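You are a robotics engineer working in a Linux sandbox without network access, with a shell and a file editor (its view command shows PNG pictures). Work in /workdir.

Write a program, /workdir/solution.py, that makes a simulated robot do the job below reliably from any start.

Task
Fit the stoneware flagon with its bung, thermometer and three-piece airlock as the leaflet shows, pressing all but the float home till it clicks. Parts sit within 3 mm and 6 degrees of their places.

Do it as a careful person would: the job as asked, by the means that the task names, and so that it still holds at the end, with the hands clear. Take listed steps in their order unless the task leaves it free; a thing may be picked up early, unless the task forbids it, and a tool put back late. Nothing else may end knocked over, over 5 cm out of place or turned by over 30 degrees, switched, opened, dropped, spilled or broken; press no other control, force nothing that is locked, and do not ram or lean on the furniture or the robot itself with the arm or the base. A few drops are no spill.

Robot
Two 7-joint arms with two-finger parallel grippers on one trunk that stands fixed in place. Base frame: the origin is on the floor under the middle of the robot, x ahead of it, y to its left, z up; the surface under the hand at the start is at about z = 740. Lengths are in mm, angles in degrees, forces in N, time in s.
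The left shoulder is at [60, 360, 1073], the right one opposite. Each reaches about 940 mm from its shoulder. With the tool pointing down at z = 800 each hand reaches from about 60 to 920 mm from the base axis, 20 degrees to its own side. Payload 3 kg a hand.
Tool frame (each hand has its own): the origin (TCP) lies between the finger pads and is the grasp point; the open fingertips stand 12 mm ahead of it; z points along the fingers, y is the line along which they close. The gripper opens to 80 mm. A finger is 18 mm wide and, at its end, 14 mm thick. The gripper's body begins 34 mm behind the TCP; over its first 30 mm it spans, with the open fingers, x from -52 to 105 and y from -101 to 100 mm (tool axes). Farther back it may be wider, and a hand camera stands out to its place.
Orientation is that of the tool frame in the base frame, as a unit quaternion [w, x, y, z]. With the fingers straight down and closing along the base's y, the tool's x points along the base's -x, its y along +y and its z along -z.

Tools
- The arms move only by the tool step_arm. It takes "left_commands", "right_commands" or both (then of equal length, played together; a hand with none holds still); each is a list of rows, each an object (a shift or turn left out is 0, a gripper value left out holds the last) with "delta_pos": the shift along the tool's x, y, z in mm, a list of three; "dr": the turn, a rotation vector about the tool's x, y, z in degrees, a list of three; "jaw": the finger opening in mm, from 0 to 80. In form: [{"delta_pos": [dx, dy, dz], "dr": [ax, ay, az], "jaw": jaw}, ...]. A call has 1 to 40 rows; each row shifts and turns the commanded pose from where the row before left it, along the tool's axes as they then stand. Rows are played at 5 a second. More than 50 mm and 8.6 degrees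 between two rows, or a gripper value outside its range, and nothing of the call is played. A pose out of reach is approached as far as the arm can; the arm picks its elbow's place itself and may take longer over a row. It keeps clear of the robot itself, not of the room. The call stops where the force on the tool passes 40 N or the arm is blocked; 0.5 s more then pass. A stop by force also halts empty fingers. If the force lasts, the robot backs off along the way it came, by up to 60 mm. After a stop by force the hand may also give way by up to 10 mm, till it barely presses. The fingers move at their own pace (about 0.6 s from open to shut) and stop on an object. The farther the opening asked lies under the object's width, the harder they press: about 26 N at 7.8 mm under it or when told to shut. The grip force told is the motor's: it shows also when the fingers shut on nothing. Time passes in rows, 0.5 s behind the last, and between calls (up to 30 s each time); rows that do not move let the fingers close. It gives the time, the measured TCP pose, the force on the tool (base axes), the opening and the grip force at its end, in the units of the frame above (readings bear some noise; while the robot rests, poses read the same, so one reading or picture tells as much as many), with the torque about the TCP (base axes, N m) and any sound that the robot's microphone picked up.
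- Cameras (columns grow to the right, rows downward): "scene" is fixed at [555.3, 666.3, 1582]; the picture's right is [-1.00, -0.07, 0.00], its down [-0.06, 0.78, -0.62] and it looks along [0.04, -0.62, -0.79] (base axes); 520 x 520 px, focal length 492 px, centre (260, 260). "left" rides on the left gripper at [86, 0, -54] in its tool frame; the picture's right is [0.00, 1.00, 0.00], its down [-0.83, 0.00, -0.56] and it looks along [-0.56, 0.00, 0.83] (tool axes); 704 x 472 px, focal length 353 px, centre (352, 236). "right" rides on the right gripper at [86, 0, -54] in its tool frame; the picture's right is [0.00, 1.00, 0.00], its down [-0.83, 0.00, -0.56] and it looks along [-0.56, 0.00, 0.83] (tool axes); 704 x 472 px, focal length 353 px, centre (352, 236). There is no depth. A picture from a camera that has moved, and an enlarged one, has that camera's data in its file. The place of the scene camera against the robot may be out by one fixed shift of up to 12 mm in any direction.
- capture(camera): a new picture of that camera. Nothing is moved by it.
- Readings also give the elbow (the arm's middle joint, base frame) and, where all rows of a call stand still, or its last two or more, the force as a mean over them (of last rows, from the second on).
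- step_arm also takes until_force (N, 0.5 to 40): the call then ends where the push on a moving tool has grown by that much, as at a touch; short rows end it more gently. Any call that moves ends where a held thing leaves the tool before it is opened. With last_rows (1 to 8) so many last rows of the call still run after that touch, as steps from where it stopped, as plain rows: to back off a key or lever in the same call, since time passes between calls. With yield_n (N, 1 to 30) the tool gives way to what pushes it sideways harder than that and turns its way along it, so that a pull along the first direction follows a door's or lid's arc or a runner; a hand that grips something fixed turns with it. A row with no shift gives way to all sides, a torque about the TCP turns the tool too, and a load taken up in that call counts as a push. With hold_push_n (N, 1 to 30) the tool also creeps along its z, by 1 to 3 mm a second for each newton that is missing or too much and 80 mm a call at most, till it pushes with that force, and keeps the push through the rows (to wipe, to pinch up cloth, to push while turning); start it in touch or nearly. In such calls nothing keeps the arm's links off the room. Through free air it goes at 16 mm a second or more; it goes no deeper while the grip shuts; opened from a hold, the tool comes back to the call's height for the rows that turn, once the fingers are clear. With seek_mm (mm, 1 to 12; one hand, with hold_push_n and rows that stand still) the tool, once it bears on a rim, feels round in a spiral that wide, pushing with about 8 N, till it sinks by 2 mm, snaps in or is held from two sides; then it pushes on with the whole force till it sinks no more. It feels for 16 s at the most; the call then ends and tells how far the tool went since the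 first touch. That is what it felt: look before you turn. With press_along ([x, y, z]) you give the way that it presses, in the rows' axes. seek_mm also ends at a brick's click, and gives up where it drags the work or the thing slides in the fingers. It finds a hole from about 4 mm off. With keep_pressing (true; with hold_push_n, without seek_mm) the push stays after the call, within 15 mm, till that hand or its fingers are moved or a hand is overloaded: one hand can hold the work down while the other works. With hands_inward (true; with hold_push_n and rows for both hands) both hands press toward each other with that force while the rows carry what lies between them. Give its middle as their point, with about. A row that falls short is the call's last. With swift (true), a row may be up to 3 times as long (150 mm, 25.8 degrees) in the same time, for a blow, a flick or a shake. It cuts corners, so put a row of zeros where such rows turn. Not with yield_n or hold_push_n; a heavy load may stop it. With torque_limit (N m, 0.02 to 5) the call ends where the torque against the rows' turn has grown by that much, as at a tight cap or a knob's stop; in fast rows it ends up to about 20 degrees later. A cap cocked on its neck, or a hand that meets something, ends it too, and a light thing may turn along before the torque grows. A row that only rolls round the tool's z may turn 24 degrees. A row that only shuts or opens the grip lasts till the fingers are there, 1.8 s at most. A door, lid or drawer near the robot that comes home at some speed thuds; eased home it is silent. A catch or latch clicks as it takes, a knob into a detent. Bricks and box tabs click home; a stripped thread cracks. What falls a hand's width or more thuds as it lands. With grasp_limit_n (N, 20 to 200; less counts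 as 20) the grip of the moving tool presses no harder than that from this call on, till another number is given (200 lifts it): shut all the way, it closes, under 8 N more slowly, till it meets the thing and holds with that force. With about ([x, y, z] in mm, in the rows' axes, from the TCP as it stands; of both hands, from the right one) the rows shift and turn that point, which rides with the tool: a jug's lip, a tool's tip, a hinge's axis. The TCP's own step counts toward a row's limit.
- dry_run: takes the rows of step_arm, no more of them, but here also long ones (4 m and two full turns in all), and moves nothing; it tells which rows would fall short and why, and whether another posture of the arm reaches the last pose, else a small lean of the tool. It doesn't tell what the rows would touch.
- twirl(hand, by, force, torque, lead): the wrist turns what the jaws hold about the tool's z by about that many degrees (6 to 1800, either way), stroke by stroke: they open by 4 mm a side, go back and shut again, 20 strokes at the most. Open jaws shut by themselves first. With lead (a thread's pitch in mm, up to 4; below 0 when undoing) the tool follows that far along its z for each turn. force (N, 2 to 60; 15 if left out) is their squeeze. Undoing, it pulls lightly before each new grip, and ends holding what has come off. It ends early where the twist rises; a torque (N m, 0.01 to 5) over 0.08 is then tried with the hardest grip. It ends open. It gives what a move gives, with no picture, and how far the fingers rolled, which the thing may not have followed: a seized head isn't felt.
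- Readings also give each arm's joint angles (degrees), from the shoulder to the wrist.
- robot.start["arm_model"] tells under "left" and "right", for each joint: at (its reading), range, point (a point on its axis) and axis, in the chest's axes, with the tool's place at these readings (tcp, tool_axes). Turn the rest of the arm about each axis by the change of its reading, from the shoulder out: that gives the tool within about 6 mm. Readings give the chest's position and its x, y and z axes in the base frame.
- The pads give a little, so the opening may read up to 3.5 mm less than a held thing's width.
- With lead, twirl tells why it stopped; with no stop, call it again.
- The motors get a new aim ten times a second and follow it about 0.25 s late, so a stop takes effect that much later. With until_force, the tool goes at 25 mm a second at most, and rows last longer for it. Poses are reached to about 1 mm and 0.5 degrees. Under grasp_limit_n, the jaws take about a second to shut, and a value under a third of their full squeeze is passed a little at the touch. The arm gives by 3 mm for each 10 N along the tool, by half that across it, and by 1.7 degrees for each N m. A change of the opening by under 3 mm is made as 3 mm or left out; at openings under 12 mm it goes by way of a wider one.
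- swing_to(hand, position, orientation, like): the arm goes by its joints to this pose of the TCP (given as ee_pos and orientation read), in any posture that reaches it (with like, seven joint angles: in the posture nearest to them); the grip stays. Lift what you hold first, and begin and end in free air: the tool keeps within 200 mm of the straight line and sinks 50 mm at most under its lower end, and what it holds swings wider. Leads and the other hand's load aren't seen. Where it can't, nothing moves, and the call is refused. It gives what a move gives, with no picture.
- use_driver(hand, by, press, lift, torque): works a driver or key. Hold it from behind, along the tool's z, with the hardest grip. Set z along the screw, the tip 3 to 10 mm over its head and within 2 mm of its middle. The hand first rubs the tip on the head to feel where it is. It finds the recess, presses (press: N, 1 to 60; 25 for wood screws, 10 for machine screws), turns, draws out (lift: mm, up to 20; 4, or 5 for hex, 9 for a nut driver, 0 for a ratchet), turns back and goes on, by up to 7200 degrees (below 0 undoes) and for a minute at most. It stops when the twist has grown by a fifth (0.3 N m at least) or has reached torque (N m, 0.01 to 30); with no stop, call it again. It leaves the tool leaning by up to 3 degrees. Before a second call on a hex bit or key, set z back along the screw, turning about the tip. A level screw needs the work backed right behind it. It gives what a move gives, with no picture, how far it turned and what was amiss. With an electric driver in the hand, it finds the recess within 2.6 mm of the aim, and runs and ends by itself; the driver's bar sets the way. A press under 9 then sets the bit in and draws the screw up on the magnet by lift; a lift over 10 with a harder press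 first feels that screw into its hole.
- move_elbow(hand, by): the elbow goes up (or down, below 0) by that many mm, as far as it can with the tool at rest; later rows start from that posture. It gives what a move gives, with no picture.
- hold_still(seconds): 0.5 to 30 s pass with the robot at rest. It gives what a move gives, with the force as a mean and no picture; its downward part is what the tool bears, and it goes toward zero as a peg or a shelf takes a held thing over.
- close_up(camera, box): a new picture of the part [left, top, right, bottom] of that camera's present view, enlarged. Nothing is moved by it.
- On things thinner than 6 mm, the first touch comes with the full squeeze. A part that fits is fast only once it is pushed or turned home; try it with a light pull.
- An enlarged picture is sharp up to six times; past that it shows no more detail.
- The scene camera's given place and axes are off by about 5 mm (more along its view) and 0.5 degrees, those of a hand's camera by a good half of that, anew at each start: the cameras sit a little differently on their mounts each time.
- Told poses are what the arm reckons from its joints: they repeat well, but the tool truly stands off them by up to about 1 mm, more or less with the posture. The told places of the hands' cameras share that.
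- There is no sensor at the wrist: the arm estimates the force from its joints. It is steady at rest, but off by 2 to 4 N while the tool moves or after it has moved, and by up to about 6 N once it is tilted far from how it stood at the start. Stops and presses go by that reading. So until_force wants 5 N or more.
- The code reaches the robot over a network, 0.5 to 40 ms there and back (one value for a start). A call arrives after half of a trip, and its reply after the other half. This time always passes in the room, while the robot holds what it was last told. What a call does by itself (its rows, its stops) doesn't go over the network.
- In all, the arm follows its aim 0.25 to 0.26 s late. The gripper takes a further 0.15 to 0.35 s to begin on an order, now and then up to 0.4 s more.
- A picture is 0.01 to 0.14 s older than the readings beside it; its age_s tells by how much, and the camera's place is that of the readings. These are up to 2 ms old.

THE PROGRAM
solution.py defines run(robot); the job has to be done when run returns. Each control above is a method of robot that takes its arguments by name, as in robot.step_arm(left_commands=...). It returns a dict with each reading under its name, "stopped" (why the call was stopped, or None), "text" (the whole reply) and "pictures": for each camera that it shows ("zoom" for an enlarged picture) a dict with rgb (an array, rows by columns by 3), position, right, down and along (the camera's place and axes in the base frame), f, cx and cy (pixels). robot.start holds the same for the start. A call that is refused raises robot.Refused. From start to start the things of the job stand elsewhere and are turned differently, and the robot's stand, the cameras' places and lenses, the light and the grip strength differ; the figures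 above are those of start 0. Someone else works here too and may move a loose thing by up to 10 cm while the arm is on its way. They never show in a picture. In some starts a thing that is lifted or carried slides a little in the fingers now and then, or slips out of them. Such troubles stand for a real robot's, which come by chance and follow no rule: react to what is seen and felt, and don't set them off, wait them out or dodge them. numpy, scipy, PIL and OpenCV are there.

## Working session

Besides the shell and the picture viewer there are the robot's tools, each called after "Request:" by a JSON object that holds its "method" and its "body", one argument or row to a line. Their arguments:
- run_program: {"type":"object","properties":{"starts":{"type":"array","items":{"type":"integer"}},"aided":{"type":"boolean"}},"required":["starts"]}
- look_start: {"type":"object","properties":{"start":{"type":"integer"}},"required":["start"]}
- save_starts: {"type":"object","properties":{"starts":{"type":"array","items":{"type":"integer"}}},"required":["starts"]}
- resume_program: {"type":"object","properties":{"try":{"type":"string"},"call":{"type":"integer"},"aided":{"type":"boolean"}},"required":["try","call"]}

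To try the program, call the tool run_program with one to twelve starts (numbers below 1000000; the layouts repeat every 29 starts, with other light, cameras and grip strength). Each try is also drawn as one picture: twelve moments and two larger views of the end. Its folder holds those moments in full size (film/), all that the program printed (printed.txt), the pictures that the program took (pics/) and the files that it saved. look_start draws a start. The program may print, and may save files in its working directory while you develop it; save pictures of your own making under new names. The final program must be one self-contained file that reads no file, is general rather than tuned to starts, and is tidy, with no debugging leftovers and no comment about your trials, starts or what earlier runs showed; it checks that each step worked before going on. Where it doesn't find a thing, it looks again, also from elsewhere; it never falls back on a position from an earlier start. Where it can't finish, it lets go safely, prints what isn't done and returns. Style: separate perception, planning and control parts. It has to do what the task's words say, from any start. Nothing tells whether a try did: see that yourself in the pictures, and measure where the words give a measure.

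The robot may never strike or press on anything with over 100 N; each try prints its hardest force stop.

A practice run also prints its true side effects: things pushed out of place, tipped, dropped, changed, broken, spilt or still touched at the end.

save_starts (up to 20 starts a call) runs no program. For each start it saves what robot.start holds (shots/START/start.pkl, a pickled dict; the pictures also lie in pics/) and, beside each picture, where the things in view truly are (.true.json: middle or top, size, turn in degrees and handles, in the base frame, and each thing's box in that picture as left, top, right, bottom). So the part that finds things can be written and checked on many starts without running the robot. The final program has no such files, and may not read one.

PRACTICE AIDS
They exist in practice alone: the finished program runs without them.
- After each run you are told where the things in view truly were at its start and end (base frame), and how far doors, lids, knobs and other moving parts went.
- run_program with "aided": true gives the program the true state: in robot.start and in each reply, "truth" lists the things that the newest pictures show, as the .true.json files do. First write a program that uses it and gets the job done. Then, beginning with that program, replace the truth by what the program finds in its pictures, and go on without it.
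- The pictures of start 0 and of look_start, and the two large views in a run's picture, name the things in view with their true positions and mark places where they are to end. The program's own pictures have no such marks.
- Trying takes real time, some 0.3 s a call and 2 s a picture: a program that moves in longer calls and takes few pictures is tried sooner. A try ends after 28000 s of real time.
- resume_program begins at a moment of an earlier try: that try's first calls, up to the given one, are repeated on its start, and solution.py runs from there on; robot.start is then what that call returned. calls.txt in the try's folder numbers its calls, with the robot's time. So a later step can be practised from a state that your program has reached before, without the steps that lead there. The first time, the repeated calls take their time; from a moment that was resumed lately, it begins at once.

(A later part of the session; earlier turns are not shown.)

```bash
cd /workdir && cat src/50_plan.py
```

```text
# ======================================================================================
# Planning
# ======================================================================================
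# A station is a tool pose whose fingers close along a level line: [x, y, z, yaw, tilt].  At yaw 0
# and tilt 0 the fingers point down with the camera on the robot's side; a tilt raises the camera.

DOWN = np.diag([-1.0, 1.0, -1.0])
SIDE = {"left": 1, "right": -1}
CAMERA = np.array([87.0, 0.0, -54.0])
WRIST_TURNS = (-205.0, 115.0)
UPPER_ARM, FOREARM = 326.6, 392.8
REACH = 716.0       # from the shoulder to the middle of the wrist
# Balls that fill the forearm: how far up from the wrist, how far toward the fork on its inner side, and radius.
FOREARM_BALLS = np.array([(0, -10, 64), (0, 82, 66), (80, 85, 55), (150, 55, 65), (220, 0, 70)], float)
STEEP = 50.0        # from this tilt on, the hand comes in from the side
LEAST_GAP = 1.0
GRIP_WIDTHS = {"bung": 57, "thermometer": 12, "cup": 32, "float": 21, "cap": 38}
LOW_TILTS = (-35, 55)   # the tilts between which the hand can work just above the table

# A way to have a hand at a part: its station, the part's pose in the tool frame, how far short of
# home the part is let go, the station from which the hand looks at the place beforehand, and a sweep's push.
Option = namedtuple("Option", "cost hand station hold short look push", defaults=(0.0, None, None))


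def station_pose(station):
    return make_pose(station[:3], turn(Z, station[3]) @ turn(Y, station[4]) @ DOWN)


def station_at(point, in_tool, yaw, tilt):
    """The station that brings a point of the tool frame to a point of the base frame."""
    station = np.array([0, 0, 0, yaw, tilt], float)
    station[:3] = point - carry(station_pose(station), in_tool)
    return station


def at_height(station, height):
    return np.array([*station[:2], height, *station[3:]])


def bearing(vector):
    return float(np.degrees(np.arctan2(vector[1], vector[0])))


def nearest_turn(degrees, near, period=360.0):
    return degrees + period * round((near - degrees) / period)


def upright_tilt(hold):
    """The tilt of the tool at which the part that it holds stands upright."""
    return float(np.degrees(np.arctan2(hold[0, 2], -hold[2, 2])))


def centred(hold):
    """The hold once the pads have drawn the part's axis into their middle plane."""
    axis = unit(hold[:3, 2] * [1, 0, 1])
    return make_pose(hold[:3, 3] * [1, 0, 1], axes_along(axis, hold[:3, 0]))


def between(start, goal, count):
    return [start + (goal - start) * share for share in np.arange(1, count + 1) / count]


def along(corners):
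    return [station for pair in zip(corners, corners[1:]) for station in between(*pair, 8)]


def rows_through(start, poses):
    """The rows of step_arm that lead from one pose through the others."""
    steps = [inverse(before) @ after for before, after in zip([start] + poses, poses)]
    return [{"delta_pos": step[:3, 3].tolist(), "dr": turn_between(np.eye(4), step).tolist()} for step in steps]


def hand_balls(openings):
    """Balls (x, y, z, radius) that fill the hand, with the fingers at each of the openings."""
    balls = [(0, y, -55, 21) for y in np.linspace(-81, 81, 13)]
    balls += [(0, y, -90, 27) for y in np.linspace(-78, 78, 5)]
    balls += [(-45, y, z, 9) for y in (-14, 0, 14) for z in (-53, -64, -75)]
    balls += [(x, y, z, 7) for x, z in ((82, -62), (95, -54), (104, -67), (91, -76)) for y in (-9, 9)]
    balls += [(70, 0, -80, 12), (50, 0, -90, 14), (0, 65, -132, 32), (0, -65, -132, 32)]
    balls += [(0, 0, z, 50) for z in np.linspace(-135, -260, 5)]
    for z, inner, outer in ((12, 0, 14.3), (3, 0, 14.3), (-6, 0, 16), (-16, 8, 21), (-27, 8, 26)):
        balls += [(x, side * (opening / 2 + y), z, 0) for opening in openings for side in (-1, 1)
                  for x in (-9, 0, 9) for y in (inner, (inner + outer) / 2, outer)]
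    return np.array(balls, float)


SHUT_HAND = hand_balls([0])


def lowest_height(station, balls):
    """The height of a station at which the balls just clear the table."""
    return TABLE_Z + 1.5 - (carry(station_pose(at_height(station, 0)), balls[:, :3])[:, 2] - balls[:, 3]).min()


def is_leaning(pose):
    return 8 < lean_of(pose) < 172


def pad_dip(rotation, way):
    """How far the pads stand out from their middle along a way."""
    return 9 * (abs(rotation[:, 0] @ way) + abs(rotation[:, 2] @ way))


class Planner:
    """Chooses hands, grasps and ways that are in reach and keep clear of everything."""

    def __init__(self, link, scene):
        self.link, self.scene = link, scene
        self.tried = []     # options that the present step has used; others are preferred to them

    def without(self, name):
        """A planner for a copy of the scene that lacks this thing."""
        scene = copy.deepcopy(self.scene)
        scene.poses.pop(name, None)
        return Planner(self.link, scene)

    # -- the arm and its room

    def arm_bearing(self, hand, position):
        return bearing(position[:3] - self.link.shoulder(hand))

    def station(self, hand):
        """The station at which the hand stands now."""
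        tool = self.link.tool(hand)
        near = self.arm_bearing(hand, tool[:3, 3]) + SIDE[hand] * self.link.joints(hand)[6]
        return np.array([*tool[:3, 3], nearest_turn(bearing(tool[:3, 1]) - 90, near),
                         np.degrees(np.arctan2(tool[2, 0], -tool[2, 2]))])

    def wrist_turn(self, hand, station):
        return SIDE[hand] * (station[3] - self.arm_bearing(hand, station))

    def yaws(self, hand, position, tilt, offset=0.0, step=15):
        """The yaws, at offset plus whole steps, that the wrist allows."""
        low, high = WRIST_TURNS[0], WRIST_TURNS[1] + (45 if tilt > STEEP else 0)
        return [yaw for yaw in offset + np.arange(-540, 540, step)
                if low < self.wrist_turn(hand, np.array([*position, yaw])) < high]

    def wrist(self, hand, tool):
        """With the elbow at its highest: the middle of the wrist, and the ways up the forearm and to its fork."""
        shoulder, behind = self.link.shoulder(hand), carry(tool, -207 * Z)
        back = shoulder - behind
        for _ in range(2):
            inward = unit(back - tool[:3, 2] * (back @ tool[:3, 2]))
            span = shoulder - behind - 88 * inward
            length = np.linalg.norm(span)
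            rise = np.arccos(min(1, (FOREARM ** 2 + length ** 2 - UPPER_ARM ** 2) / (2 * FOREARM * length))) + 0.21
            back = np.cos(rise) * span / length + np.sin(rise) * unit(Z - span * span[2] / length ** 2)
        return shoulder - span, back, SIDE[hand] * np.cross(inward, tool[:3, 2])

    def balls_at(self, hand, stations, balls):
        """The centres of the balls and of those of the forearm at each station, and their radii."""
        centres = []
        for tool in map(station_pose, stations):
            wrist, *ways = self.wrist(hand, tool)
            centres.append(np.vstack([carry(tool, balls[:, :3]), wrist + FOREARM_BALLS[:, :2] @ ways]))
        return np.array(centres), np.append(balls[:, 3], FOREARM_BALLS[:, 2])

    def gaps(self, hand, stations, balls):
        """For each station, the room left to the table, the walls and each thing."""
        centres, radii = self.balls_at(hand, stations, balls)
        columns = [centres[..., 2] - TABLE_Z, self.scene.edge_gap(centres, Scene.WALLS)]
        for shape, pose in self.scene.obstacles():
            local = into(pose, centres)
            distance = np.linalg.norm(local - shape.centre, axis=-1) - shape.size
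            near = distance - radii < 30
            distance[near] = shape.distance(local[near])
            columns.append(distance)
        return np.stack([(column - radii).min(axis=1) for column in columns], axis=1)

    def strain(self, hand, station):
        """How awkward a station is for the arm; infinite where it is out of reach."""
        tool = station_pose(station)
        wrist, back, fork = self.wrist(hand, tool)
        reach = np.linalg.norm(wrist - self.link.shoulder(hand))
        bend, roll = angle(back, -tool[:3, 2]), angle(fork, SIDE[hand] * np.cross(Z, back))
        if reach > REACH or roll > 140:
            return np.inf
        easy_turn = 90 if station[4] > STEEP else -15
        return (max(0, reach - 640, 340 - reach) / 30 + ((self.wrist_turn(hand, station) - easy_turn) / 110) ** 2
                + (station[4] / 50) ** 2 + max(0, 28 - bend) / 8 + max(0, roll - 110) / 15)

    def costs(self, hand, stations, balls):
        """The cost of each station; infinite where it is out of reach or the hand has no room."""
        costs = []
        for station, gap in zip(stations, self.gaps(hand, stations, balls)):
            repeats = sum(option.hand == hand and np.abs(option.station - station).max() < 40 for option in self.tried)
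            crowding = np.maximum(16 - gap[1:], 0).sum() / 5 if gap.min() > LEAST_GAP else np.inf
            costs.append(self.strain(hand, station) + crowding + 2 * repeats)
        return costs

    def load_balls(self, grip, opening=80.0):
        if grip is None:
            return hand_balls([opening])
        name, hold = grip
        points = carry(hold, SHAPES[name].hull())
        return np.vstack([hand_balls([GRIP_WIDTHS[name]]), np.pad(points, ((0, 0), (0, 1)))])

    # -- ways

    def turning_stations(self, hand, station):
        """Where the hand swings up from a steep tilt: side on, and well within reach."""
        if station[4] <= STEEP:
            return []
        shoulder, spot = self.link.shoulder(hand), station.copy()
        outward = station[:2] - shoulder[:2]
        spot[:2] = shoulder[:2] + outward * min(1, 600 / np.linalg.norm(outward))
        if self.wrist_turn(hand, station) > 0:
            spot[3] = self.arm_bearing(hand, station) + SIDE[hand] * 90
        return [spot, spot * [1, 1, 1, 1, 0]]

    def clear_height(self, hand, stations, balls):
        """The height from which the hand passes above all things at these stations."""
        centres, radii = self.balls_at(hand, [at_height(station, 0) for station in stations], balls)
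        return self.scene.top() + 15 - (centres[..., 2] - radii).min()

    def route(self, hand, start, goal, grip=None):
        """Stations that lead up, across above the things and down to the goal; None if there is no room."""
        corners = [start, goal]
        if min(start[4], goal[4]) <= STEEP or abs(start[3] - goal[3]) > 45:
            corners[1:1] = self.turning_stations(hand, start) + self.turning_stations(hand, goal)[::-1]
        balls = self.load_balls(grip)
        lowest = max(start[2], goal[2])
        if np.abs(start - goal)[[0, 1, 3, 4]].max() > 45:
            lowest = self.clear_height(hand, [start] + along(corners), balls)
        for height in lowest + np.array([0, 25, 50, 90, 140, 200]):
            raised = [at_height(corner, max(corner[2], height)) for corner in corners]
            if self.gaps(hand, along(raised), balls).min() > 8:
                above = at_height(goal, np.clip(self.clear_height(hand, [goal], balls), goal[2], raised[-1][2]))
                return raised + [above, goal]
        return None

    def in_reach(self, hand, stops):
        """Whether the arm can go from where it is through the stops, each given as (station, grip)."""
        way = [self.station(hand)]
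        for goal, grip in stops:
            route = self.route(hand, way[-1], goal, grip)
            if route is None:
                return False
            for station in route:
                if np.abs(station - way[-1]).max() > 1:
                    way += between(way[-1], station, 1 + int(np.abs(station - way[-1])[3:].sum() // 70))
        rows = rows_through(self.link.tool(hand), [station_pose(station) for station in way[1:]])
        try:
            return not rows or "short" not in self.link.call("dry_run", **{f"{hand}_commands": rows})["text"]
        except Setback:
            return False

    def look_station(self, hand, point, station, grip=None):
        """A station from which the camera sees the point past the fingers and what they hold."""
        ray = turn(Y, -14 if grip else -25)[:, 2]
        tilts = np.clip(station[4], -25, 60), np.clip(station[4], -10, 10)
        stations = [station_at(point, CAMERA + distance * ray, station[3], tilt)
                    for distance in (210, 260, 330) for tilt in tilts]
        clear = self.gaps(hand, stations, self.load_balls(grip)).min(axis=1) > 12
        return stations[int(clear.argmax())]

    # -- grasps and placements

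    def grasp(self, name, yaw, tilt, short=0.0):
        """The station at which the pads take the part as high as they must and so much more, at about this yaw."""
        part = self.scene.poses[name]
        if is_leaning(part):
            yaw = nearest_turn(bearing(part[:3, 2]), yaw, 180)
        rotation = station_pose([0, 0, 0, yaw, tilt])[:3, :3]
        pad = carry(part, Z * (FITTINGS[name].finger_stop + pad_dip(rotation, part[:3, 2])))
        pad[2] = max(pad[2], self.scene.floor_under(middle(name, part)) + 1.5 + pad_dip(rotation, Z)) + short
        station = station_at(pad, Z * PAD_Z, yaw, tilt)
        return at_height(station, max(station[2], lowest_height(station, SHUT_HAND)))

    def picks(self, name, closely=False):
        """The grasps that have room, from a coarse choice of stations or a close one."""
        part, length, options = self.scene.poses[name], SHAPES[name].length, []
        tilts = np.linspace(*LOW_TILTS, 16) if closely or lean_of(part) > 135 else (0, -15, -28, 15, 30, 45)
        spacing = (bearing(part[:3, 2]), 180) if is_leaning(part) else (0, 7.5 if closely else 15)
        balls = hand_balls([GRIP_WIDTHS[name] + 20])
        for hand, tilt, short in itertools.product(HANDS, tilts, (0, 4) if closely else (0,)):
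            stations = [self.grasp(name, yaw, tilt, short) for yaw in self.yaws(hand, part[:3, 3], tilt, *spacing)]
            for station, cost in zip(stations, self.costs(hand, stations, balls)):
                hold = inverse(station_pose(station)) @ part
                pad = into(hold, Z * PAD_Z)
                cost += 0.3 * max(0, pad[2] + 4 - length, 4 - pad[2]) + 0.3 * np.hypot(*pad[:2])
                cost += max(0, 16 - angle(CAMERA - carry(hold, Z * length), hold[:3, 2])) / 4
                if cost < np.inf and np.hypot(*pad[:2]) < 9:
                    options.append(Option(cost, hand, station, hold, short))
        return options

    def placements(self, hand, name, hold, openings=None):
        """Ways to bring a part that is held so into its seat, each as deep as the hand has room for."""
        tilt, seat = upright_tilt(hold), self.scene.seat(name)[:3, 3]
        if not -62 < tilt < 108:
            return []
        balls = hand_balls(openings or [GRIP_WIDTHS[name] - 1, GRIP_WIDTHS[name] + 10])
        yaws, options = self.yaws(hand, seat, tilt), []
        for share in (0, 0.15, 0.3, 0.42, 0.55, 0.7):
            short = share * FITTINGS[name].depth
            stations = [station_at(seat + Z * short, hold[:3, 3], yaw, tilt) for yaw in yaws]
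            costs = self.costs(hand, stations, balls) if stations else []
            options += [Option(cost + 8 * share + 3 * (share > 0), hand, station, hold, short)
                        for station, cost in zip(stations, costs) if cost < np.inf]
            yaws = [yaw for yaw, cost in zip(yaws, costs) if cost == np.inf]
        return options

    def set_downs(self, hand, name, hold):
        """Ways to put a part that is held so on a free spot that both hands reach, upright or else on its side."""
        def merit(lean, wanted):
            return 3 * (lean > 0) + abs(wanted - np.clip(wanted, *LOW_TILTS)) / 3 + abs(wanted - 10) / 50

        leans = [lean for lean in LOOKS[name].rests if lean < 135 and (lean or name != "thermometer")]
        rests = [(lean, nearest_turn(upright_tilt(hold) + sign * lean, 0)) for lean in leans for sign in (-1, 1)]
        rest = min(rests, key=lambda rest: merit(*rest))
        spots = np.array([[x, y, TABLE_Z + 15] for x in range(440, 700, 60) for y in range(-300, 301, 60)])
        spots = spots[(self.scene.gap_to_things(spots, [name]) > 90) & (self.scene.edge_gap(spots) > 120)]
        stations = [np.array([*spot, self.arm_bearing(hand, spot) + SIDE[hand] * yaw, np.clip(rest[1], *LOW_TILTS)])
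                    for spot in spots for yaw in (0, 60, -60)]
        if not stations:
            return []
        height = lowest_height(stations[0], self.load_balls((name, hold)))
        stations = [at_height(station, height) for station in stations]
        costs = self.costs(hand, stations, hand_balls([GRIP_WIDTHS[name] + 20]))
        return [Option(cost + merit(*rest) + np.hypot(station[0] - 500, station[1]) / 100, hand, station, hold)
                for station, cost in zip(stations, costs) if cost < np.inf]

    def pairs(self, name, placements_for, closely=False):
        """(cost, pick, placement) for all ways to move a part, best first."""
        found, known = [], {}
        for pick in self.picks(name, closely):
            key = pick.hand, round(upright_tilt(pick.hold) / 4), pick.short
            if key not in known:
                known[key] = placements_for(pick.hand, name, pick.hold)
            found += [(pick.cost + place.cost + abs(pick.station[3] - place.station[3]) / 200,
                       pick, place._replace(hold=pick.hold)) for place in known[key]]
        return sorted(found, key=lambda pair: pair[0])

    def hole_line_for_cup(self):
        """The bung's turn at which the thermometer will stand behind the cup, as the cup's hand sees it."""
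        trial = self.without("bung")
        trial.scene.poses["bung"] = shifted(self.scene.seat("bung"), -BIG_HOLE * self.scene.hole_line)
        pairs = trial.pairs("cup", trial.placements) if "cup" in self.scene.poses else []
        if pairs:
            return unit(station_pose(pairs[0][2].station)[:3, 2] * [1, 1, 0])
        return heading(self.arm_bearing("right", self.scene.poses["flagon"][:3, 3]))

    def spin_cost(self, name, place):
        if name != "bung":
            return 0.0
        return (angle((station_pose(place.station) @ place.hold)[:3, 0], self.scene.hole_line) / 15) ** 2

    def with_look(self, option, name, grip=None):
        """The option, with the station from which to look at the part, or at its seat if it is held."""
        point = middle(name, self.scene.poses[name]) if grip is None else self.scene.entrance(name)
        return option._replace(look=self.look_station(option.hand, point, option.station, grip))

    def first_in_reach(self, plans, limit=30):
        """The first plan whose stops the arm can go through; plans that share a hopeless start are skipped."""
        starts = {}
        for option, stops in plans:
            key = (option.hand, *np.round(stops[0][0]))
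            if starts.get(key, 0) >= 3:
                continue
            if self.in_reach(option.hand, stops):
                return option
            starts[key] = starts.get(key, 0) + 1
            if sum(starts.values()) >= limit:
                break
        return None

    def pick_to_fit(self, name, closely):
        """A grasp with which the same hand can go on to fit the part, or None."""
        def plans():
            pairs = self.pairs(name, self.placements, closely)
            for _, pick, place in sorted(pairs, key=lambda pair: pair[0] + self.spin_cost(name, pair[2])):
                grip = name, pick.hold
                pick, place = self.with_look(pick, name), self.with_look(place, name, grip)
                yield pick, [(pick.look, None), (pick.station, None), (place.look, grip), (place.station, grip)]
        return self.first_in_reach(plans())

    def pick_to_move(self, name, closely):
        """A grasp with which the part can be put down where and as it is easier to take, or None."""
        def plans():
            planned = set()
            for _, pick, place in self.pairs(name, self.without(name).set_downs, closely):
                if id(pick) not in planned:
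                    planned.add(id(pick))
                    looking = self.with_look(pick, name)
                    yield looking, [(looking.look, None), (pick.station, None), (place.station, (name, pick.hold))]
        return self.first_in_reach(plans())

    def pick(self, name):
        """The best grasp of a part for fitting it, else one for moving it, else None."""
        plans = itertools.product((False, True), (self.pick_to_fit, self.pick_to_move))
        return next(filter(None, (plan(name, closely) for closely, plan in plans)), None)

    def place_held(self, hand):
        """How to fit the part that the hand holds, or None."""
        grip = name, hold = self.scene.grips[hand]
        yaw = self.station(hand)[3]
        places = sorted(self.placements(hand, name, hold),
                        key=lambda place: place.cost + self.spin_cost(name, place) + abs(place.station[3] - yaw) / 100)
        places = (self.with_look(place, name, grip) for place in places)
        return self.first_in_reach((place, [(place.look, grip), (place.station, grip)]) for place in places)

    def set_down_held(self, hand):
        grip = name, hold = self.scene.grips[hand]
        places = sorted(self.set_downs(hand, name, hold), key=lambda place: place.cost)
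        return self.first_in_reach((place, [(place.station, grip)]) for place in places)

    def freeing_push(self, name, way):
        """The shortest push of a part along a way that brings it to where a hand can take it, or None."""
        part, trial = self.scene.poses[name], self.without(name)
        points = body(name, part)
        for length in range(20, 161, 20):
            moved = points + (length + 10) * way
            if (self.scene.edge_gap(moved).min() < min(80, self.scene.edge_gap(points).min())
                    or self.scene.gap_to_things(moved, [name]).min() < 2):
                return None
            trial.scene.poses[name] = shifted(part, (length - 15) * way)
            if trial.picks(name):
                return length * way
        return None

    def sweep(self, name):
        """How to push a part, with the shut fingers, out of a place where no hand has room to take it; or None."""
        part, trial, options = self.scene.poses[name], self.without(name), []
        waist = carry(part, Z * min(FITTINGS[name].finger_stop + 6, SHAPES[name].length / 1.2))
        for degrees in bearing(part[:3, 2]) + np.arange(0, 360, 45):
            way = heading(degrees)
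            push = self.freeing_push(name, way)
            if push is None:
                continue
            behind = waist + way * (((body(name, part) - waist) @ way).min() - 18)
            for hand, tilt in itertools.product(HANDS, (0, -12, -24, -35, 20, 40, 55)):
                for yaw in self.yaws(hand, behind, tilt, degrees, 30):
                    start = station_at([*behind[:2], TABLE_Z + 15], Z * PAD_Z, yaw, tilt)
                    start[2] = max(start[2], lowest_height(start, SHUT_HAND))
                    push_on = np.append(push + 8 * way, [0, 0])
                    cost = self.costs(hand, [start], SHUT_HAND)[0]
                    if cost < np.inf:
                        cost = max(cost, *trial.costs(hand, between(start, start + push_on, 4), SHUT_HAND))
                    cost += np.linalg.norm(push) / 40 + 3 * (round(degrees - bearing(part[:3, 2])) % 90 != 0)
                    cost += 2 * (round(yaw - degrees) % 90 != 0)
                    options.append(Option(cost, hand, start, None, push=push_on))
        options = sorted((option for option in options if option.cost < np.inf), key=lambda option: option.cost)
        options = (self.with_look(option, name) for option in options)
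        return self.first_in_reach((option, [(option.look, None), (option.station, None)]) for option in options)

    def tamp(self, name, opening):
        """How to set the fingertips on the top of a part in its seat, or None."""
        places, trial = [], self.without(name)
        for tilt in (0, -20, -35):
            axis = turn(Y, -tilt) @ -Z
            top = np.array([-9 * np.sign(tilt), 0, 12])
            hold = make_pose(top - axis * SHAPES[name].length, axes_along(axis))
            places += [place for hand in HANDS for place in trial.placements(hand, name, hold, [opening])
                       if place.short == 0]
        places = (place._replace(look=self.look_station(place.hand, self.scene.entrance(name), place.station))
                  for place in sorted(places, key=lambda place: place.cost))
        return self.first_in_reach((place, [(place.look, None), (place.station, None)]) for place in places)
```

```bash
cd /workdir && cat src/90_dev.py mk.sh sm.py lg.sh st.sh dev.py script.py t29.py ed.py
```

```text
# ---- development harness (not part of the final program)
import pickle, time, traceback
_LOG = open("log.txt", "w")
_NAMES = {'stoneware flagon': 'flagon', 'airlock float': 'float', 'two-hole bung': 'bung', 'thermometer': 'thermometer',
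          'airlock cup': 'cup', 'airlock cap': 'cap', 'oak block': 'block', 'leaflet': 'leaflet'}
_TRUTH, _STATE = {}, {"n": 0, "clock": 0, "pic": 0}
np.set_printoptions(precision=1, suppress=True, linewidth=200)
def log(*a): print(f"[{_STATE['n']} t{_STATE['clock']:.0f}]", *a, file=_LOG, flush=True)
_print = print
def print(*a, **k):
    _print(*a, **k)
    if "file" not in k: log("PRINT", *a)
_call = Link.call
def _logged_call(self, control, **arguments):
    _STATE["n"] += 1
    try: reply = _call(self, control, **arguments)
    except Setback as e:
        log("REFUSED", control, e); raise
    _STATE["clock"] = self.reading["clock"]
    if control in ("capture", "close_up"):
        _TRUTH.clear()
        for t in reply.get("truth") or []: _TRUTH[_NAMES.get(t["name"])] = t
    if control == "dry_run": log("  dry", len(next(iter(arguments.values()))), reply["text"][:230].replace("\n", " "))
    if control in ("move_elbow", "swing_to"): log("  " + control, arguments["hand"][0], np.round(reply[arguments["hand"] + "_joint angles"]).astype(int))
    if control == "step_arm":
        hand = "left" if "left_commands" in arguments else "right"
        extra = [l[:250] for l in reply["text"].splitlines() if not l.startswith(("left", "right", "chest", "clock", "stops so far"))]
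        log("  step", hand[0], len(arguments[hand + "_commands"]), np.array(reply[hand + "_ee_pos"]), "F", self.force(hand), "w", self.opening(hand),
            "J", np.round(reply[hand + "_joint angles"]).astype(int), "el", np.round(reply[hand + "_elbow"]).astype(int), extra or "")
    return reply
Link.call = _logged_call
def _error(name, pose):
    t = _TRUTH.get(name)
    if not t: return ""
    tilt = angle(pose[:3, 2], Z)
    return f"ERR {middle(name, pose) - t['centre']} tilt {tilt:.1f}/{t['tilt']}"
def _picture(view, name, pose, tag, others, shape):
    im = np.clip(view.rgb[:, :, ::-1], 0, 255).astype("u1").copy()
    e = seen_edges(view, shape, pose, 4 / view.pixels_per_mm(middle(name, pose)), list(others) + view.screens)
    for u, v in view.project(e.points):
        if abs(u) < 5000 and abs(v) < 5000: cv2.circle(im, (int(u * 16), int(v * 16)), 10, (0, 255, 255), -1, cv2.LINE_AA, 4)
    cv2.putText(im, f"{_STATE['n']} {tag}", (4, 18), 0, 0.6, (255, 255, 0), 2)
    cv2.imwrite(f"o{_STATE['n']:04d}_{name}.jpg", im)
_FITS = []
_fit_shape = fit_shape
def fit_shape(view, shape, guess, doubt, others=(), *a, **k):
    out = _fit_shape(view, shape, guess, doubt, others, *a, **k)
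    _FITS.append((out[1], view, ([n for n in SHAPES if SHAPES[n] is shape] + ['flagon'])[0], out[0], others, guess, shape, out))
    return out
def _wrap_eyes(method):
    plain = getattr(Eyes, method)
    def wrapped(self, *a, **k):
        _FITS.clear(); t0 = time.time()
        out = plain(self, *a, **k)
        if time.time() - t0 > 5: log("SLOW", method, a[1:], round(time.time() - t0))
        if _FITS:
            share, view, name, pose, others, guess, shape, fit = max(_FITS, key=(lambda f: f[0]) if method == 'search' else (lambda f: support(f[7])))
            extra = ""
            if method == "measure_hold":
                hold = self.scene.grips[a[0]][1]; pose = self.link.tool(a[0]) @ hold
                extra = f"pad {into(hold, Z * PAD_Z)} tip {hold[:3, 3]} tilt {upright_tilt(hold):.1f} roll {np.degrees(hold[1, 2]):.1f}"
            if method == "find_at_seat": extra = f"off seat {middle(name, pose) - middle(name, self.scene.seat(name))}"
            if isinstance(shape, Stack): extra = f"holes {bearing(pose[:3, 0]):.1f} true {_TRUTH.get('bung', {}).get('yaw')} " + _error("bung", pose @ make_pose(Z * 102))
            log(method, name, out is not None and out is not False, "shares", [round(f[0], 2) for f in _FITS], "n", fit.count, middle(name, pose), _error(name, pose), extra)
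            _picture(view, name, pose, f"{method} {share:.2f}", others, shape)
            if method != "search":
                rgb = (view.rgb / self.gains[view.hand]).round().astype("u1")
                pickle.dump(dict(method=method, name=name, png=cv2.imencode(".png", rgb)[1], f=view.focal, centre=view.centre, pose=view.pose, gains=self.gains[view.hand],
                                 tool=self.link.tool(view.hand), opening=self.link.opening(view.hand), poses=dict(self.scene.poses), grips=dict(self.scene.grips),
                                 fitted=list(self.scene.fitted), guess=_FITS[0][5], fit=pose, truth=dict(_TRUTH)), open(f"v{_STATE['n']:04d}.pkl", "wb"))
        elif method != "search": log(method, a[:1], out)
        return out
    setattr(Eyes, method, wrapped)
for _m in ("confirm", "search", "measure_hold", "find_at_seat", "calibrate"): _wrap_eyes(_m)
def _wrap_planner(method):
    plain = getattr(Planner, method)
    def wrapped(self, *a):
        t0 = time.time(); out = plain(self, *a)
        log("PLAN", method, a, out if not isinstance(out, Option) else (round(out.cost, 1), out.hand, out.station, "theta", out.push if out.hold is None else round(upright_tilt(out.hold)), "short", out.short), f"{time.time() - t0:.1f}s")
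        return out
    setattr(Planner, method, wrapped)
for _m in ("pick_to_fit", "pick_to_move", "place_held", "set_down_held", "tamp", "sweep", "hole_line_for_cup"): _wrap_planner(_m)
_sunk = Job.sunk
def _logged_sunk(self, hand):
    out = _sunk(self, hand)
    if _STATE.get("sunk") != _STATE["n"]: log("SUNK", round(out, 1))
    _STATE["sunk"] = _STATE["n"]
    return out
Job.sunk = _logged_sunk
_forget = Scene.forget
def _logged_forget(self, name):
    log("forget", name); _forget(self, name)
Scene.forget = _logged_forget
_is_gone = Scene.is_gone
def _logged_gone(self, view, name):
    out = _is_gone(self, view, name)
    if out:
        log("GONE", name, _error(name, self.poses[name])); _picture(view, name, self.poses[name], "gone", [], SHAPES[name])
    return out
Scene.is_gone = _logged_gone
import os
_attempt = Job.attempt
def _saved_attempt(self, name):
    state = dict(scene=self.scene.__dict__, eyes={k: v for k, v in self.eyes.__dict__.items() if k not in ("link", "scene")},
                 reading={k: v for k, v in self.link.reading.items() if k != "pictures"}, clicks=self.link.clicks, n=_STATE["n"], calibrated=self.calibrated)
    pickle.dump(state, open(f"state{_STATE['n']:04d}_{name}.pkl", "wb"))
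    log("ATTEMPT", name)
    return _attempt(self, name)
Job.attempt = _saved_attempt
_run = run
def run(robot):
    if not os.path.exists("/workdir/resume.pkl"):
        return _run(robot)
    state = pickle.load(open("/workdir/resume.pkl", "rb"))
    job = Job.__new__(Job)
    job.link, job.scene, job.eyes = Link(robot), Scene(), Eyes.__new__(Eyes)
    job.link.reading = {**state["reading"], **robot.start}; job.link.clicks = state["clicks"]
    job.scene.__dict__.update(state["scene"]); job.eyes.__dict__.update(state["eyes"], link=job.link, scene=job.scene)
    job.planner = Planner(job.link, job.scene); job.arms = Arms(job.link, job.scene, job.planner); job.calibrated = state["calibrated"]; job.viewed = Counter()
    if "wall_levels" in state["scene"]:
        job.scene.table_extents[:] = 1500; job.scene.table_extents[:21] = job.scene.wall_levels; job.scene.table_extents[53] = -300
        job.scene.handled = {n for n in PARTS if n not in job.scene.poses}
    _STATE["n"] = state["n"]
    if os.path.exists("/workdir/script.py"):
        return exec(open("/workdir/script.py").read(), {**globals(), "job": job})
    print(list(itertools.takewhile(job.fit, [name for name in PARTS if name not in job.scene.fitted])))
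    job.finish()
#!/bin/bash
cd /workdir
if [ "$1" = final ]; then cat src/[1-8]*.py > solution.py; else cat src/*.py > solution.py; fi
python3 -m py_compile solution.py && wc -l solution.py
import re,sys,glob
import numpy as np
for pat in sys.argv[1:]:
  for d in sorted(glob.glob('/workdir/runs/'+pat),key=lambda d:(d.split('_start')[0],int(d.split('_start')[1]))):
    L=open(d+'/log.txt').read().splitlines(); out=[]; cur=None; lean=set()
    for l in L:
        n=l[1:].split()[0]; b=l.split('] ',1)[1] if '] ' in l else ''
        if b.startswith('ATTEMPT'): out.append(f'\n  {b.split()[1][:5]}@{n}'); last=None; holds=0
        elif b.startswith('PLAN') and 'hole_line' not in b:
            m=re.search(r"PLAN (\w+).*?\(np.float64\(([\d.]+)\), '(\w)\w+', array\(\[(.*?)\]\), 'theta', (.*), 'short', ([\d.]+)",b)
            if m:
                st=[float(x) for x in m[4].split(',')]; out.append(f"{m[1].replace('pick_to_','').replace('_held','')}:{m[3]} y{st[3]:.0f} t{st[4]:.0f} θ{m[5][:12]}"+(f" s{float(m[6]):.0f}" if float(m[6]) else ''))
            else: out.append(b.split()[1]+':NONE')
        elif b.startswith('measure_hold') and 'pad' in b:
            pad=np.array(re.search(r'pad \[(.*?)\]',b)[1].split(),float); t=float(re.search(r'\] tilt (\S+) roll',b)[1]); holds+=1
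            sh=max(map(float,re.search(r'shares \[(.*?)\]',b)[1].split(',')))
            if last is not None and (np.abs(pad-last[0]).max()>2.5 or abs(t-last[1])>4): out.append(f'SLID@{n}({pad[0]-last[0][0]:.0f},{pad[2]-last[0][2]:.0f},{t-last[1]:.0f}°)')
            if sh<0.6 or 'False' in b: out.append(f'hold{sh}@{n}')
            last=pad,t
        elif b.startswith('find_at_seat'):
            sh=max(map(float,re.search(r'shares \[(.*?)\]',b)[1].split(','))); out.append(f'h{holds} seat{sh}')
        elif b.startswith('PRINT'): out.append('«'+b[6:].split(': ',1)[-1]+'»')
        elif b.startswith('confirm') and 'False' in b: out.append(f'no-{b.split()[1]}@{n}')
        elif b.startswith('GONE'): out.append(f'GONE-{b.split()[1]}@{n}')
        elif b.startswith('REFUSED'): out.append(f'REFUSED@{n}')
        if 'heard' in b: out.append('+'+'/'.join(re.findall(r"heard: ([^']*)",b))[:20])
        if 'leant' in b or 'struck' in b: out.append(f'LEANT@{n}')
        m=re.search(r'ERR \[(.*?)\]',b)
        if m and ' True ' in b:
            e=np.array(m[1].split(),float)
            if np.abs(e).max()>(4 if b.startswith('search') else 2.2): out.append(f'ERR-{b.split()[0]}-{b.split()[1]}@{n}={np.abs(e).max():.0f}')
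    print(d.split('/')[-1],' '.join(out))
#!/bin/bash
# lg.sh run from to [all]
f=/workdir/runs/$1/log.txt
awk -v a=$2 -v b=$3 '{n=substr($1,2)+0; if(n>=a&&n<=b)print}' $f | if [ "$4" = all ]; then cat; else grep -v "  step\|  dry"; fi | sed 's/np.float64//; s/array//; s/shares //' | cut -c1-${W:-210}
#!/bin/bash
W=400 ./lg.sh $1 $2 $3 all | sed 's/ el \[[^]]*\]//; s/True \[[^]]*\]/ok/; s/  */ /g; s/the force on the tool changed by.*/FORCE/' | grep -v " dry\|SUNK" | cut -c1-${C:-170}
import glob,pickle,json,time
def build(upto=99):
    return ''.join(open(f).read() for f in sorted(glob.glob('/workdir/src/*.py')) if int(f.split('/')[-1][:2])<=upto)
exec(compile(build(89),'built','exec'))
from mont import mont
np.set_printoptions(precision=2,suppress=True,linewidth=160)
def told(pic): return make_pose(pic['position'],np.stack([pic['right'],pic['down'],pic['along']],1))
def draw(view,items,spacing=0.7,others=()):
    im=np.clip(view.rgb[:,:,::-1],0,255).astype('u1').copy()
    for shape,pose in items:
        e=seen_edges(view,shape,pose,max(spacing,3/view.pixels_per_mm(carry(pose,shape.centre))),list(others)+view.screens)
        for u,v in view.project(e.points):
            if abs(u)<5000 and abs(v)<5000: cv2.circle(im,(int(u*16),int(v*16)),10,(0,255,255),-1,cv2.LINE_AA,4)
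    return im
NAMES={'stoneware flagon':'flagon','airlock float':'float','two-hole bung':'bung','thermometer':'thermometer','airlock cup':'cup','airlock cap':'cap','oak block':'block','leaflet':'leaflet'}
def true_pose(t):
    n=NAMES[t['name']]; sh=SHAPES[n]; c=np.array(t['centre'],float)
    R=turn(Z,t['yaw'])
    if t['tilt']>45: R=R@turn(X,-90)
    return make_pose(c-R@Z*t['size'][2]/2,R)
MOUNTS=pickle.load(open('/workdir/v/mounts.pkl','rb'))
def cview(s,h,pr,pic,G):
    T=make_pose(*pr); return View(pic,T@MOUNTS[s,h]@inverse(T)@told(pic),G)

def load_view(path):
    d=pickle.load(open(path,'rb'))
    rgb=cv2.imdecode(d['png'],1)
    v=View(dict(rgb=rgb,f=d['f'],cx=d['centre'][0]+.5,cy=d['centre'][1]+.5),d['pose'],d['gains'],finger_solids(d['tool'],d['opening']))
    return d,v
g = Planner.set_downs.__globals__
orig = g['upright_tilt']
def flip(name):
    g['upright_tilt'] = lambda hold: nearest_turn(orig(hold)+180, 0)
    for _ in range(4):
        try:
            job.survey([name]); job.rest_hands()
            print("FLIP", name, round(lean_of(job.scene.poses[name])))
            if lean_of(job.scene.poses[name]) > 170: break
            pick = job.planner.pick_to_move(name, True); job.pick_up(name, pick); job.set_down(pick.hand)
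        except Setback as e: print("FLIP", e)
    g['upright_tilt'] = orig
for name in PARTS:
    if name != "thermometer": flip(name)
    if not job.fit(name): break
job.finish(); print(job.scene.fitted)
from dev import *
class L:
    def __init__(s,r): s.reading=r
    tool=Link.tool; opening=Link.opening; joints=Link.joints; shoulder=Link.shoulder
def load(path):
    st=pickle.load(open(path,'rb')); sc=Scene(); 
    sc.__dict__.update(st['scene'])
    if 'wall_levels' in st['scene']:
        sc.table_extents=np.full(72,1500.); sc.table_extents[:21]=sc.wall_levels; sc.table_extents[53]=-300
    return st,sc,Planner(L(st['reading']),sc)
if __name__=='__main__':
    st,sc,pl=load('runs/024_start10/state0033_bung.pkl')
    sc.poses['float']=make_pose([804,-133,740])
    for tag,p in (('start',pl),('late',load('runs/024_start10/state0188_float.pkl')[2])):
        p.scene.poses['float']=make_pose([804,-133,740])
        ps=sorted((k for h in HANDS for k in p.picks(h,'float')),key=lambda k:k.cost)
        print(tag,len(ps),[(round(k.cost,1),k.hand,k.station[3:].tolist()) for k in ps[:5]])
    for run in sorted(glob.glob('runs/02[34]_*')):
        st,sc,p=load(sorted(glob.glob(run+'/state*'))[0]); t=time.time()
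        if run.endswith('10'): sc.poses['float']=make_pose([804,-133,740])
        sc.turn_holes(p.hole_line_for_cup())
        print(run,p.soon_hemmed_in(),round(time.time()-t,1))
def edit(path, pairs):
    path='/workdir/src/'+path
    s=open(path).read()
    for a,b in pairs:
        assert s.count(a)==1,(path,a,s.count(a))
        s=s.replace(a,b)
    open(path,'w').write(s)
def between(path, start, end, new):
    path='/workdir/src/'+path
    s=open(path).read()
    assert s.count(start)==1,(start,s.count(start))
    i=s.index(start); j=len(s) if end is None else s.index(end,i+1)
    open(path,'w').write(s[:i]+new+s[j:])
```

```bash
cd /workdir && ./lg.sh 029_start14 600 730; ls runs/029_start14 | grep cap | head -50
```

```text
[605 t1011] search cap True [0.32, 0.81, 0.33] n 368 [455.2   0.6 746.5] ERR [0.2 0.6 0.5] tilt 180.0/180 
[610 t1022]   move_elbow l [ -4 -40 -14 151  -9  69 -11]
[611 t1023]   move_elbow l [ -4 -40 -14 151  -9  69 -11]
[611 t1023] PRINT FLIP cap 180
[611 t1023] ATTEMPT cap
[611 t1023] PLAN pick_to_fit ('cap', False) None 0.3s
[612 t1023] PLAN pick_to_move ('cap', False) ((4.3), 'right', ([457.4,  -0.6, 757. , -30. ,  55. ]), 'theta', -125, 'short', 0) 2.9s
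[617 t1041]   move_elbow r [ 9 48 13 90 30 83 36]
[618 t1042]   move_elbow r [ 9 48 13 90 30 83 36]
[621 t1044] confirm cap True [0.56] n 367 [455.   -0.4 746.5] ERR [ 0.  -0.4  0.5] tilt 180.0/180 
[625 t1055] confirm cap True [0.4] n 332 [454.5   0.1 746.5] ERR [-0.5  0.1  0.5] tilt 180.0/180 
[629 t1059] measure_hold cap True [0.81, 0.78, 0.86, 0.81, 0.81, 0.82, 0.55] n 339 [455.6  -0.2 775.2] ERR [ 0.6 -0.2 -0.8] tilt 171.4/180 pad [-0.7 -0.3 -3.7] tip [-3.  -0.1  5.3] tilt -116.3 roll 0.1
[629 t1059] PLAN place_held ('right',) None 0.0s
[630 t1059] PLAN set_down_held ('right',) ((4.4), 'right', ([500. ,   0. , 764. ,  99.3, -26.3]), 'theta', -116, 'short', 0.0) 0.6s
[642 t1090] search cap True [0.63, 0.5, 0.4] n 369 [500.7   8.4 758.4] ERR [-0.3  0.4 -0.6] tilt 90.4/90 
[642 t1090] ATTEMPT cap
[645 t1096] PLAN pick_to_fit ('cap', False) ((3.1), 'right', ([499.1,  17. , 760.9, 100.4,  30. ]), 'theta', -60, 'short', 0) 0.7s
[648 t1106]   move_elbow r [ 38  37  17  95 -33  74 -31]
[649 t1107]   move_elbow r [ 38  37  17  95 -33  74 -31]
[652 t1109] confirm cap False [0.35] n 510 [501.    7.8 759.5] ERR [-0.  -0.2  0.5] tilt 90.2/90 
[652 t1109] forget cap
[653 t1109] search cap False [0.34, 0.16, 0.21] n 512 [501.4   7.4 761.1] ERR [ 0.4 -0.6  2.1] tilt 93.1/90 
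[654 t1109] find_at_seat cap False [0.0, 0.0, 0.0] n 0 [726.   52.2 919. ] ERR [225.   44.2 160. ] tilt 0.0/90 off seat [0. 0. 0.]
[654 t1109] forget cap
[654 t1109] PRINT cap: the cap is not where it was
[654 t1109] ATTEMPT cap
[660 t1119] search cap True [0.95, 0.2, 0.17] n 515 [501.9   9.3 758.8] ERR [ 0.9  1.3 -0.2] tilt 89.6/90 
[663 t1124] PLAN pick_to_fit ('cap', False) ((5.1), 'right', ([500.3,  17.9, 761.4, 100.7,  30. ]), 'theta', -60, 'short', 0) 0.7s
[666 t1133]   move_elbow r [ 37  38  18  94 -34  76 -31]
[669 t1135] confirm cap False [0.4] n 513 [500.9   7.8 759.4] ERR [-0.1 -0.2  0.4] tilt 90.3/90 
[669 t1135] forget cap
[670 t1135] search cap False [0.34, 0.13, 0.18] n 511 [501.4   7.6 761.1] ERR [ 0.4 -0.4  2.1] tilt 92.8/90 
[671 t1135] find_at_seat cap False [0.0, 0.0, 0.0] n 0 [726.   52.2 919. ] ERR [225.   44.2 160. ] tilt 0.0/90 off seat [0. 0. 0.]
[671 t1135] forget cap
[671 t1135] PRINT cap: the cap is not where it was
[671 t1135] ATTEMPT cap
[676 t1143] search cap True [0.67, 0.29, 0.24] n 514 [499.2   9.1 758.5] ERR [-1.8  1.1 -0.5] tilt 89.9/90 
[679 t1147] PLAN pick_to_fit ('cap', False) ((3.6), 'left', ([501. ,  -0.6, 760.7, -79.5,  45. ]), 'theta', -45, 'short', 0) 0.7s
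[682 t1158]   move_elbow l [ 44  60  14  57 -30 105 -22]
[685 t1159] confirm cap True [0.78] n 514 [501.6   7.5 760. ] ERR [ 0.6 -0.5  1. ] tilt 90.3/90 
[689 t1170] confirm cap True [0.73] n 368 [501.1   7.9 761.5] ERR [ 0.1 -0.1  2.5] tilt 87.5/90 
[693 t1174] measure_hold cap True [0.55, 0.54, 0.9, 0.28, 0.55, 0.34, 0.54] n 162 [501.    8.  790.7] ERR [-0.  -0.   1.7] tilt 88.6/90 pad [-0.6  0.8 13.9] tip [ 8.9 -0.1 13.8] tilt -43.5 roll 0.4
[694 t1174] PLAN place_held ('left',) ((5.7), 'left', ([726.1,  55.2, 928.6, -90. , -43.5]), 'theta', -43, 'short', 0.0) 0.6s
[697 t1182]   move_elbow l [ -1  29  23  84  14  61 -77]
[699 t1182] confirm flagon True [0.71] n 342 [730.2  63.5 799. ] ERR [ 0.2 -0.5  0. ] tilt 0.0/0 holes 69.3 true 69.0 ERR [ 0.2 -0.4  0. ] tilt 0.0/0
[700 t1182] measure_hold cap True [0.58, 0.58, 0.41, 0.59, 0.6, 0.41, 0.61] n 339 [ 726.    81.4 1062.6] ERR [-0.   0.4  1.6] tilt 16.8/160 pad [-1.2  1.4 13.7] tip [ 7.7 -0.  14.4] tilt -41.6 roll 0.4
[705 t1187] measure_hold cap True [0.61, 0.62, 0.62, 0.39, 0.62, 0.38, 0.61] n 339 [726.6  52.  949.3] ERR [ 0.6 -0.   1.3] tilt 0.5/177 pad [-1.1  1.6 13.5] tip [ 7.5 -0.3 14.4] tilt -41.5 roll 0.4
[709 t1191] SUNK -2.9
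[710 t1208] SUNK -2.0
[712 t1209] measure_hold cap True [0.79, 0.8, 0.8, 0.49, 0.8, 0.48, 0.59] n 346 [728.5  54.4 934.9] ERR [ 0.5  1.4 -0.1] tilt 0.1/179 pad [-0.1  0.4 14.3] tip [ 9.2 -0.3 14. ] tilt -41.4 roll 0.4
[716 t1213] SUNK -1.0
[717 t1230] SUNK -0.7
[719 t1232] measure_hold cap True [0.82, 0.83, 0.82, 0.82, 0.54, 0.47, 0.79] n 469 [727.5  49.3 938.7] ERR [ 0.5 -1.7  2.7] tilt 8.1/180 pad [-1.8  2.9 12.2] tip [ 3.9 -0.  15.1] tilt -33.4 roll 0.6
[723 t1236] SUNK -4.9
[724 t1253] SUNK -2.6
[726 t1254] measure_hold cap True [0.57, 0.57, 0.7, 0.58, 0.49, 0.54, 0.64] n 473 [725.9  49.8 933.9] ERR [-0.1 -4.2 -0.1] tilt 0.8/180 pad [-2.2  4.4 14.2] tip [ 3.6  0.1 17.6] tilt -32.7 roll 0.5
[730 t1258] SUNK -0.9
o0548_cap.jpg
o0552_cap.jpg
o0557_cap.jpg
o0566_cap.jpg
o0569_cap.jpg
o0575_cap.jpg
o0584_cap.jpg
o0588_cap.jpg
o0592_cap.jpg
o0605_cap.jpg
o0621_cap.jpg
o0625_cap.jpg
o0629_cap.jpg
o0642_cap.jpg
o0652_cap.jpg
o0653_cap.jpg
o0654_cap.jpg
o0660_cap.jpg
o0669_cap.jpg
o0670_cap.jpg
o0671_cap.jpg
o0676_cap.jpg
o0685_cap.jpg
o0689_cap.jpg
o0693_cap.jpg
o0700_cap.jpg
o0705_cap.jpg
o0712_cap.jpg
o0719_cap.jpg
o0726_cap.jpg
o0733_cap.jpg
o0740_cap.jpg
o0747_cap.jpg
o0754_cap.jpg
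o0767_cap.jpg
o0771_cap.jpg
o0778_cap.jpg
o0785_cap.jpg
o0792_cap.jpg
o0799_cap.jpg
o0806_cap.jpg
o0813_cap.jpg
o0820_cap.jpg
o0833_cap.jpg
o0839_cap.jpg
o0845_cap.jpg
o0849_cap.jpg
o0856_cap.jpg
o0863_cap.jpg
o0870_cap.jpg
```

```bash
cd /workdir && cat mont.py; python3 -c "
import cv2
from mont import mont
fs=[f'runs/029_start14/o{n:04d}_cap.jpg' for n in (605,621,625,629,642,652,660,676,685,689,693,700)]
ims=[cv2.resize(cv2.imread(f),(469,315),interpolation=cv2.INTER_AREA) for f in fs]
import numpy as np
cv2.imwrite('v/m.png',np.vstack([np.hstack(ims[i:i+4]) for i in range(0,12,4)]))
"
```

```text
import sys,cv2,numpy as np
def mont(files,out,cols=2,scale=1.0,rot=False,label=True):
    ims=[]
    for f in files:
        im=cv2.imread(f) if isinstance(f,str) else f
        if rot: im=im[::-1,::-1].copy()
        if scale!=1: im=cv2.resize(im,None,fx=scale,fy=scale,interpolation=cv2.INTER_AREA if scale<1 else cv2.INTER_CUBIC)
        if label and isinstance(f,str): cv2.putText(im,'/'.join([f.split('/')[1][-12:],f.split('/')[-1][:-4]]) if f.count('/')>1 else f,(3,14),0,0.45,(0,255,255),1)
        ims.append(im)
    H=max(i.shape[0] for i in ims);W=max(i.shape[1] for i in ims)
    rows=(len(ims)+cols-1)//cols
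    o=np.zeros((rows*H,cols*W,3),np.uint8)
    for k,i in enumerate(ims): o[k//cols*H:k//cols*H+i.shape[0],k%cols*W:k%cols*W+i.shape[1]]=i
    cv2.imwrite(out,o)
if __name__=='__main__':
    mont(sys.argv[4:],sys.argv[1],int(sys.argv[2]),float(sys.argv[3]))
```

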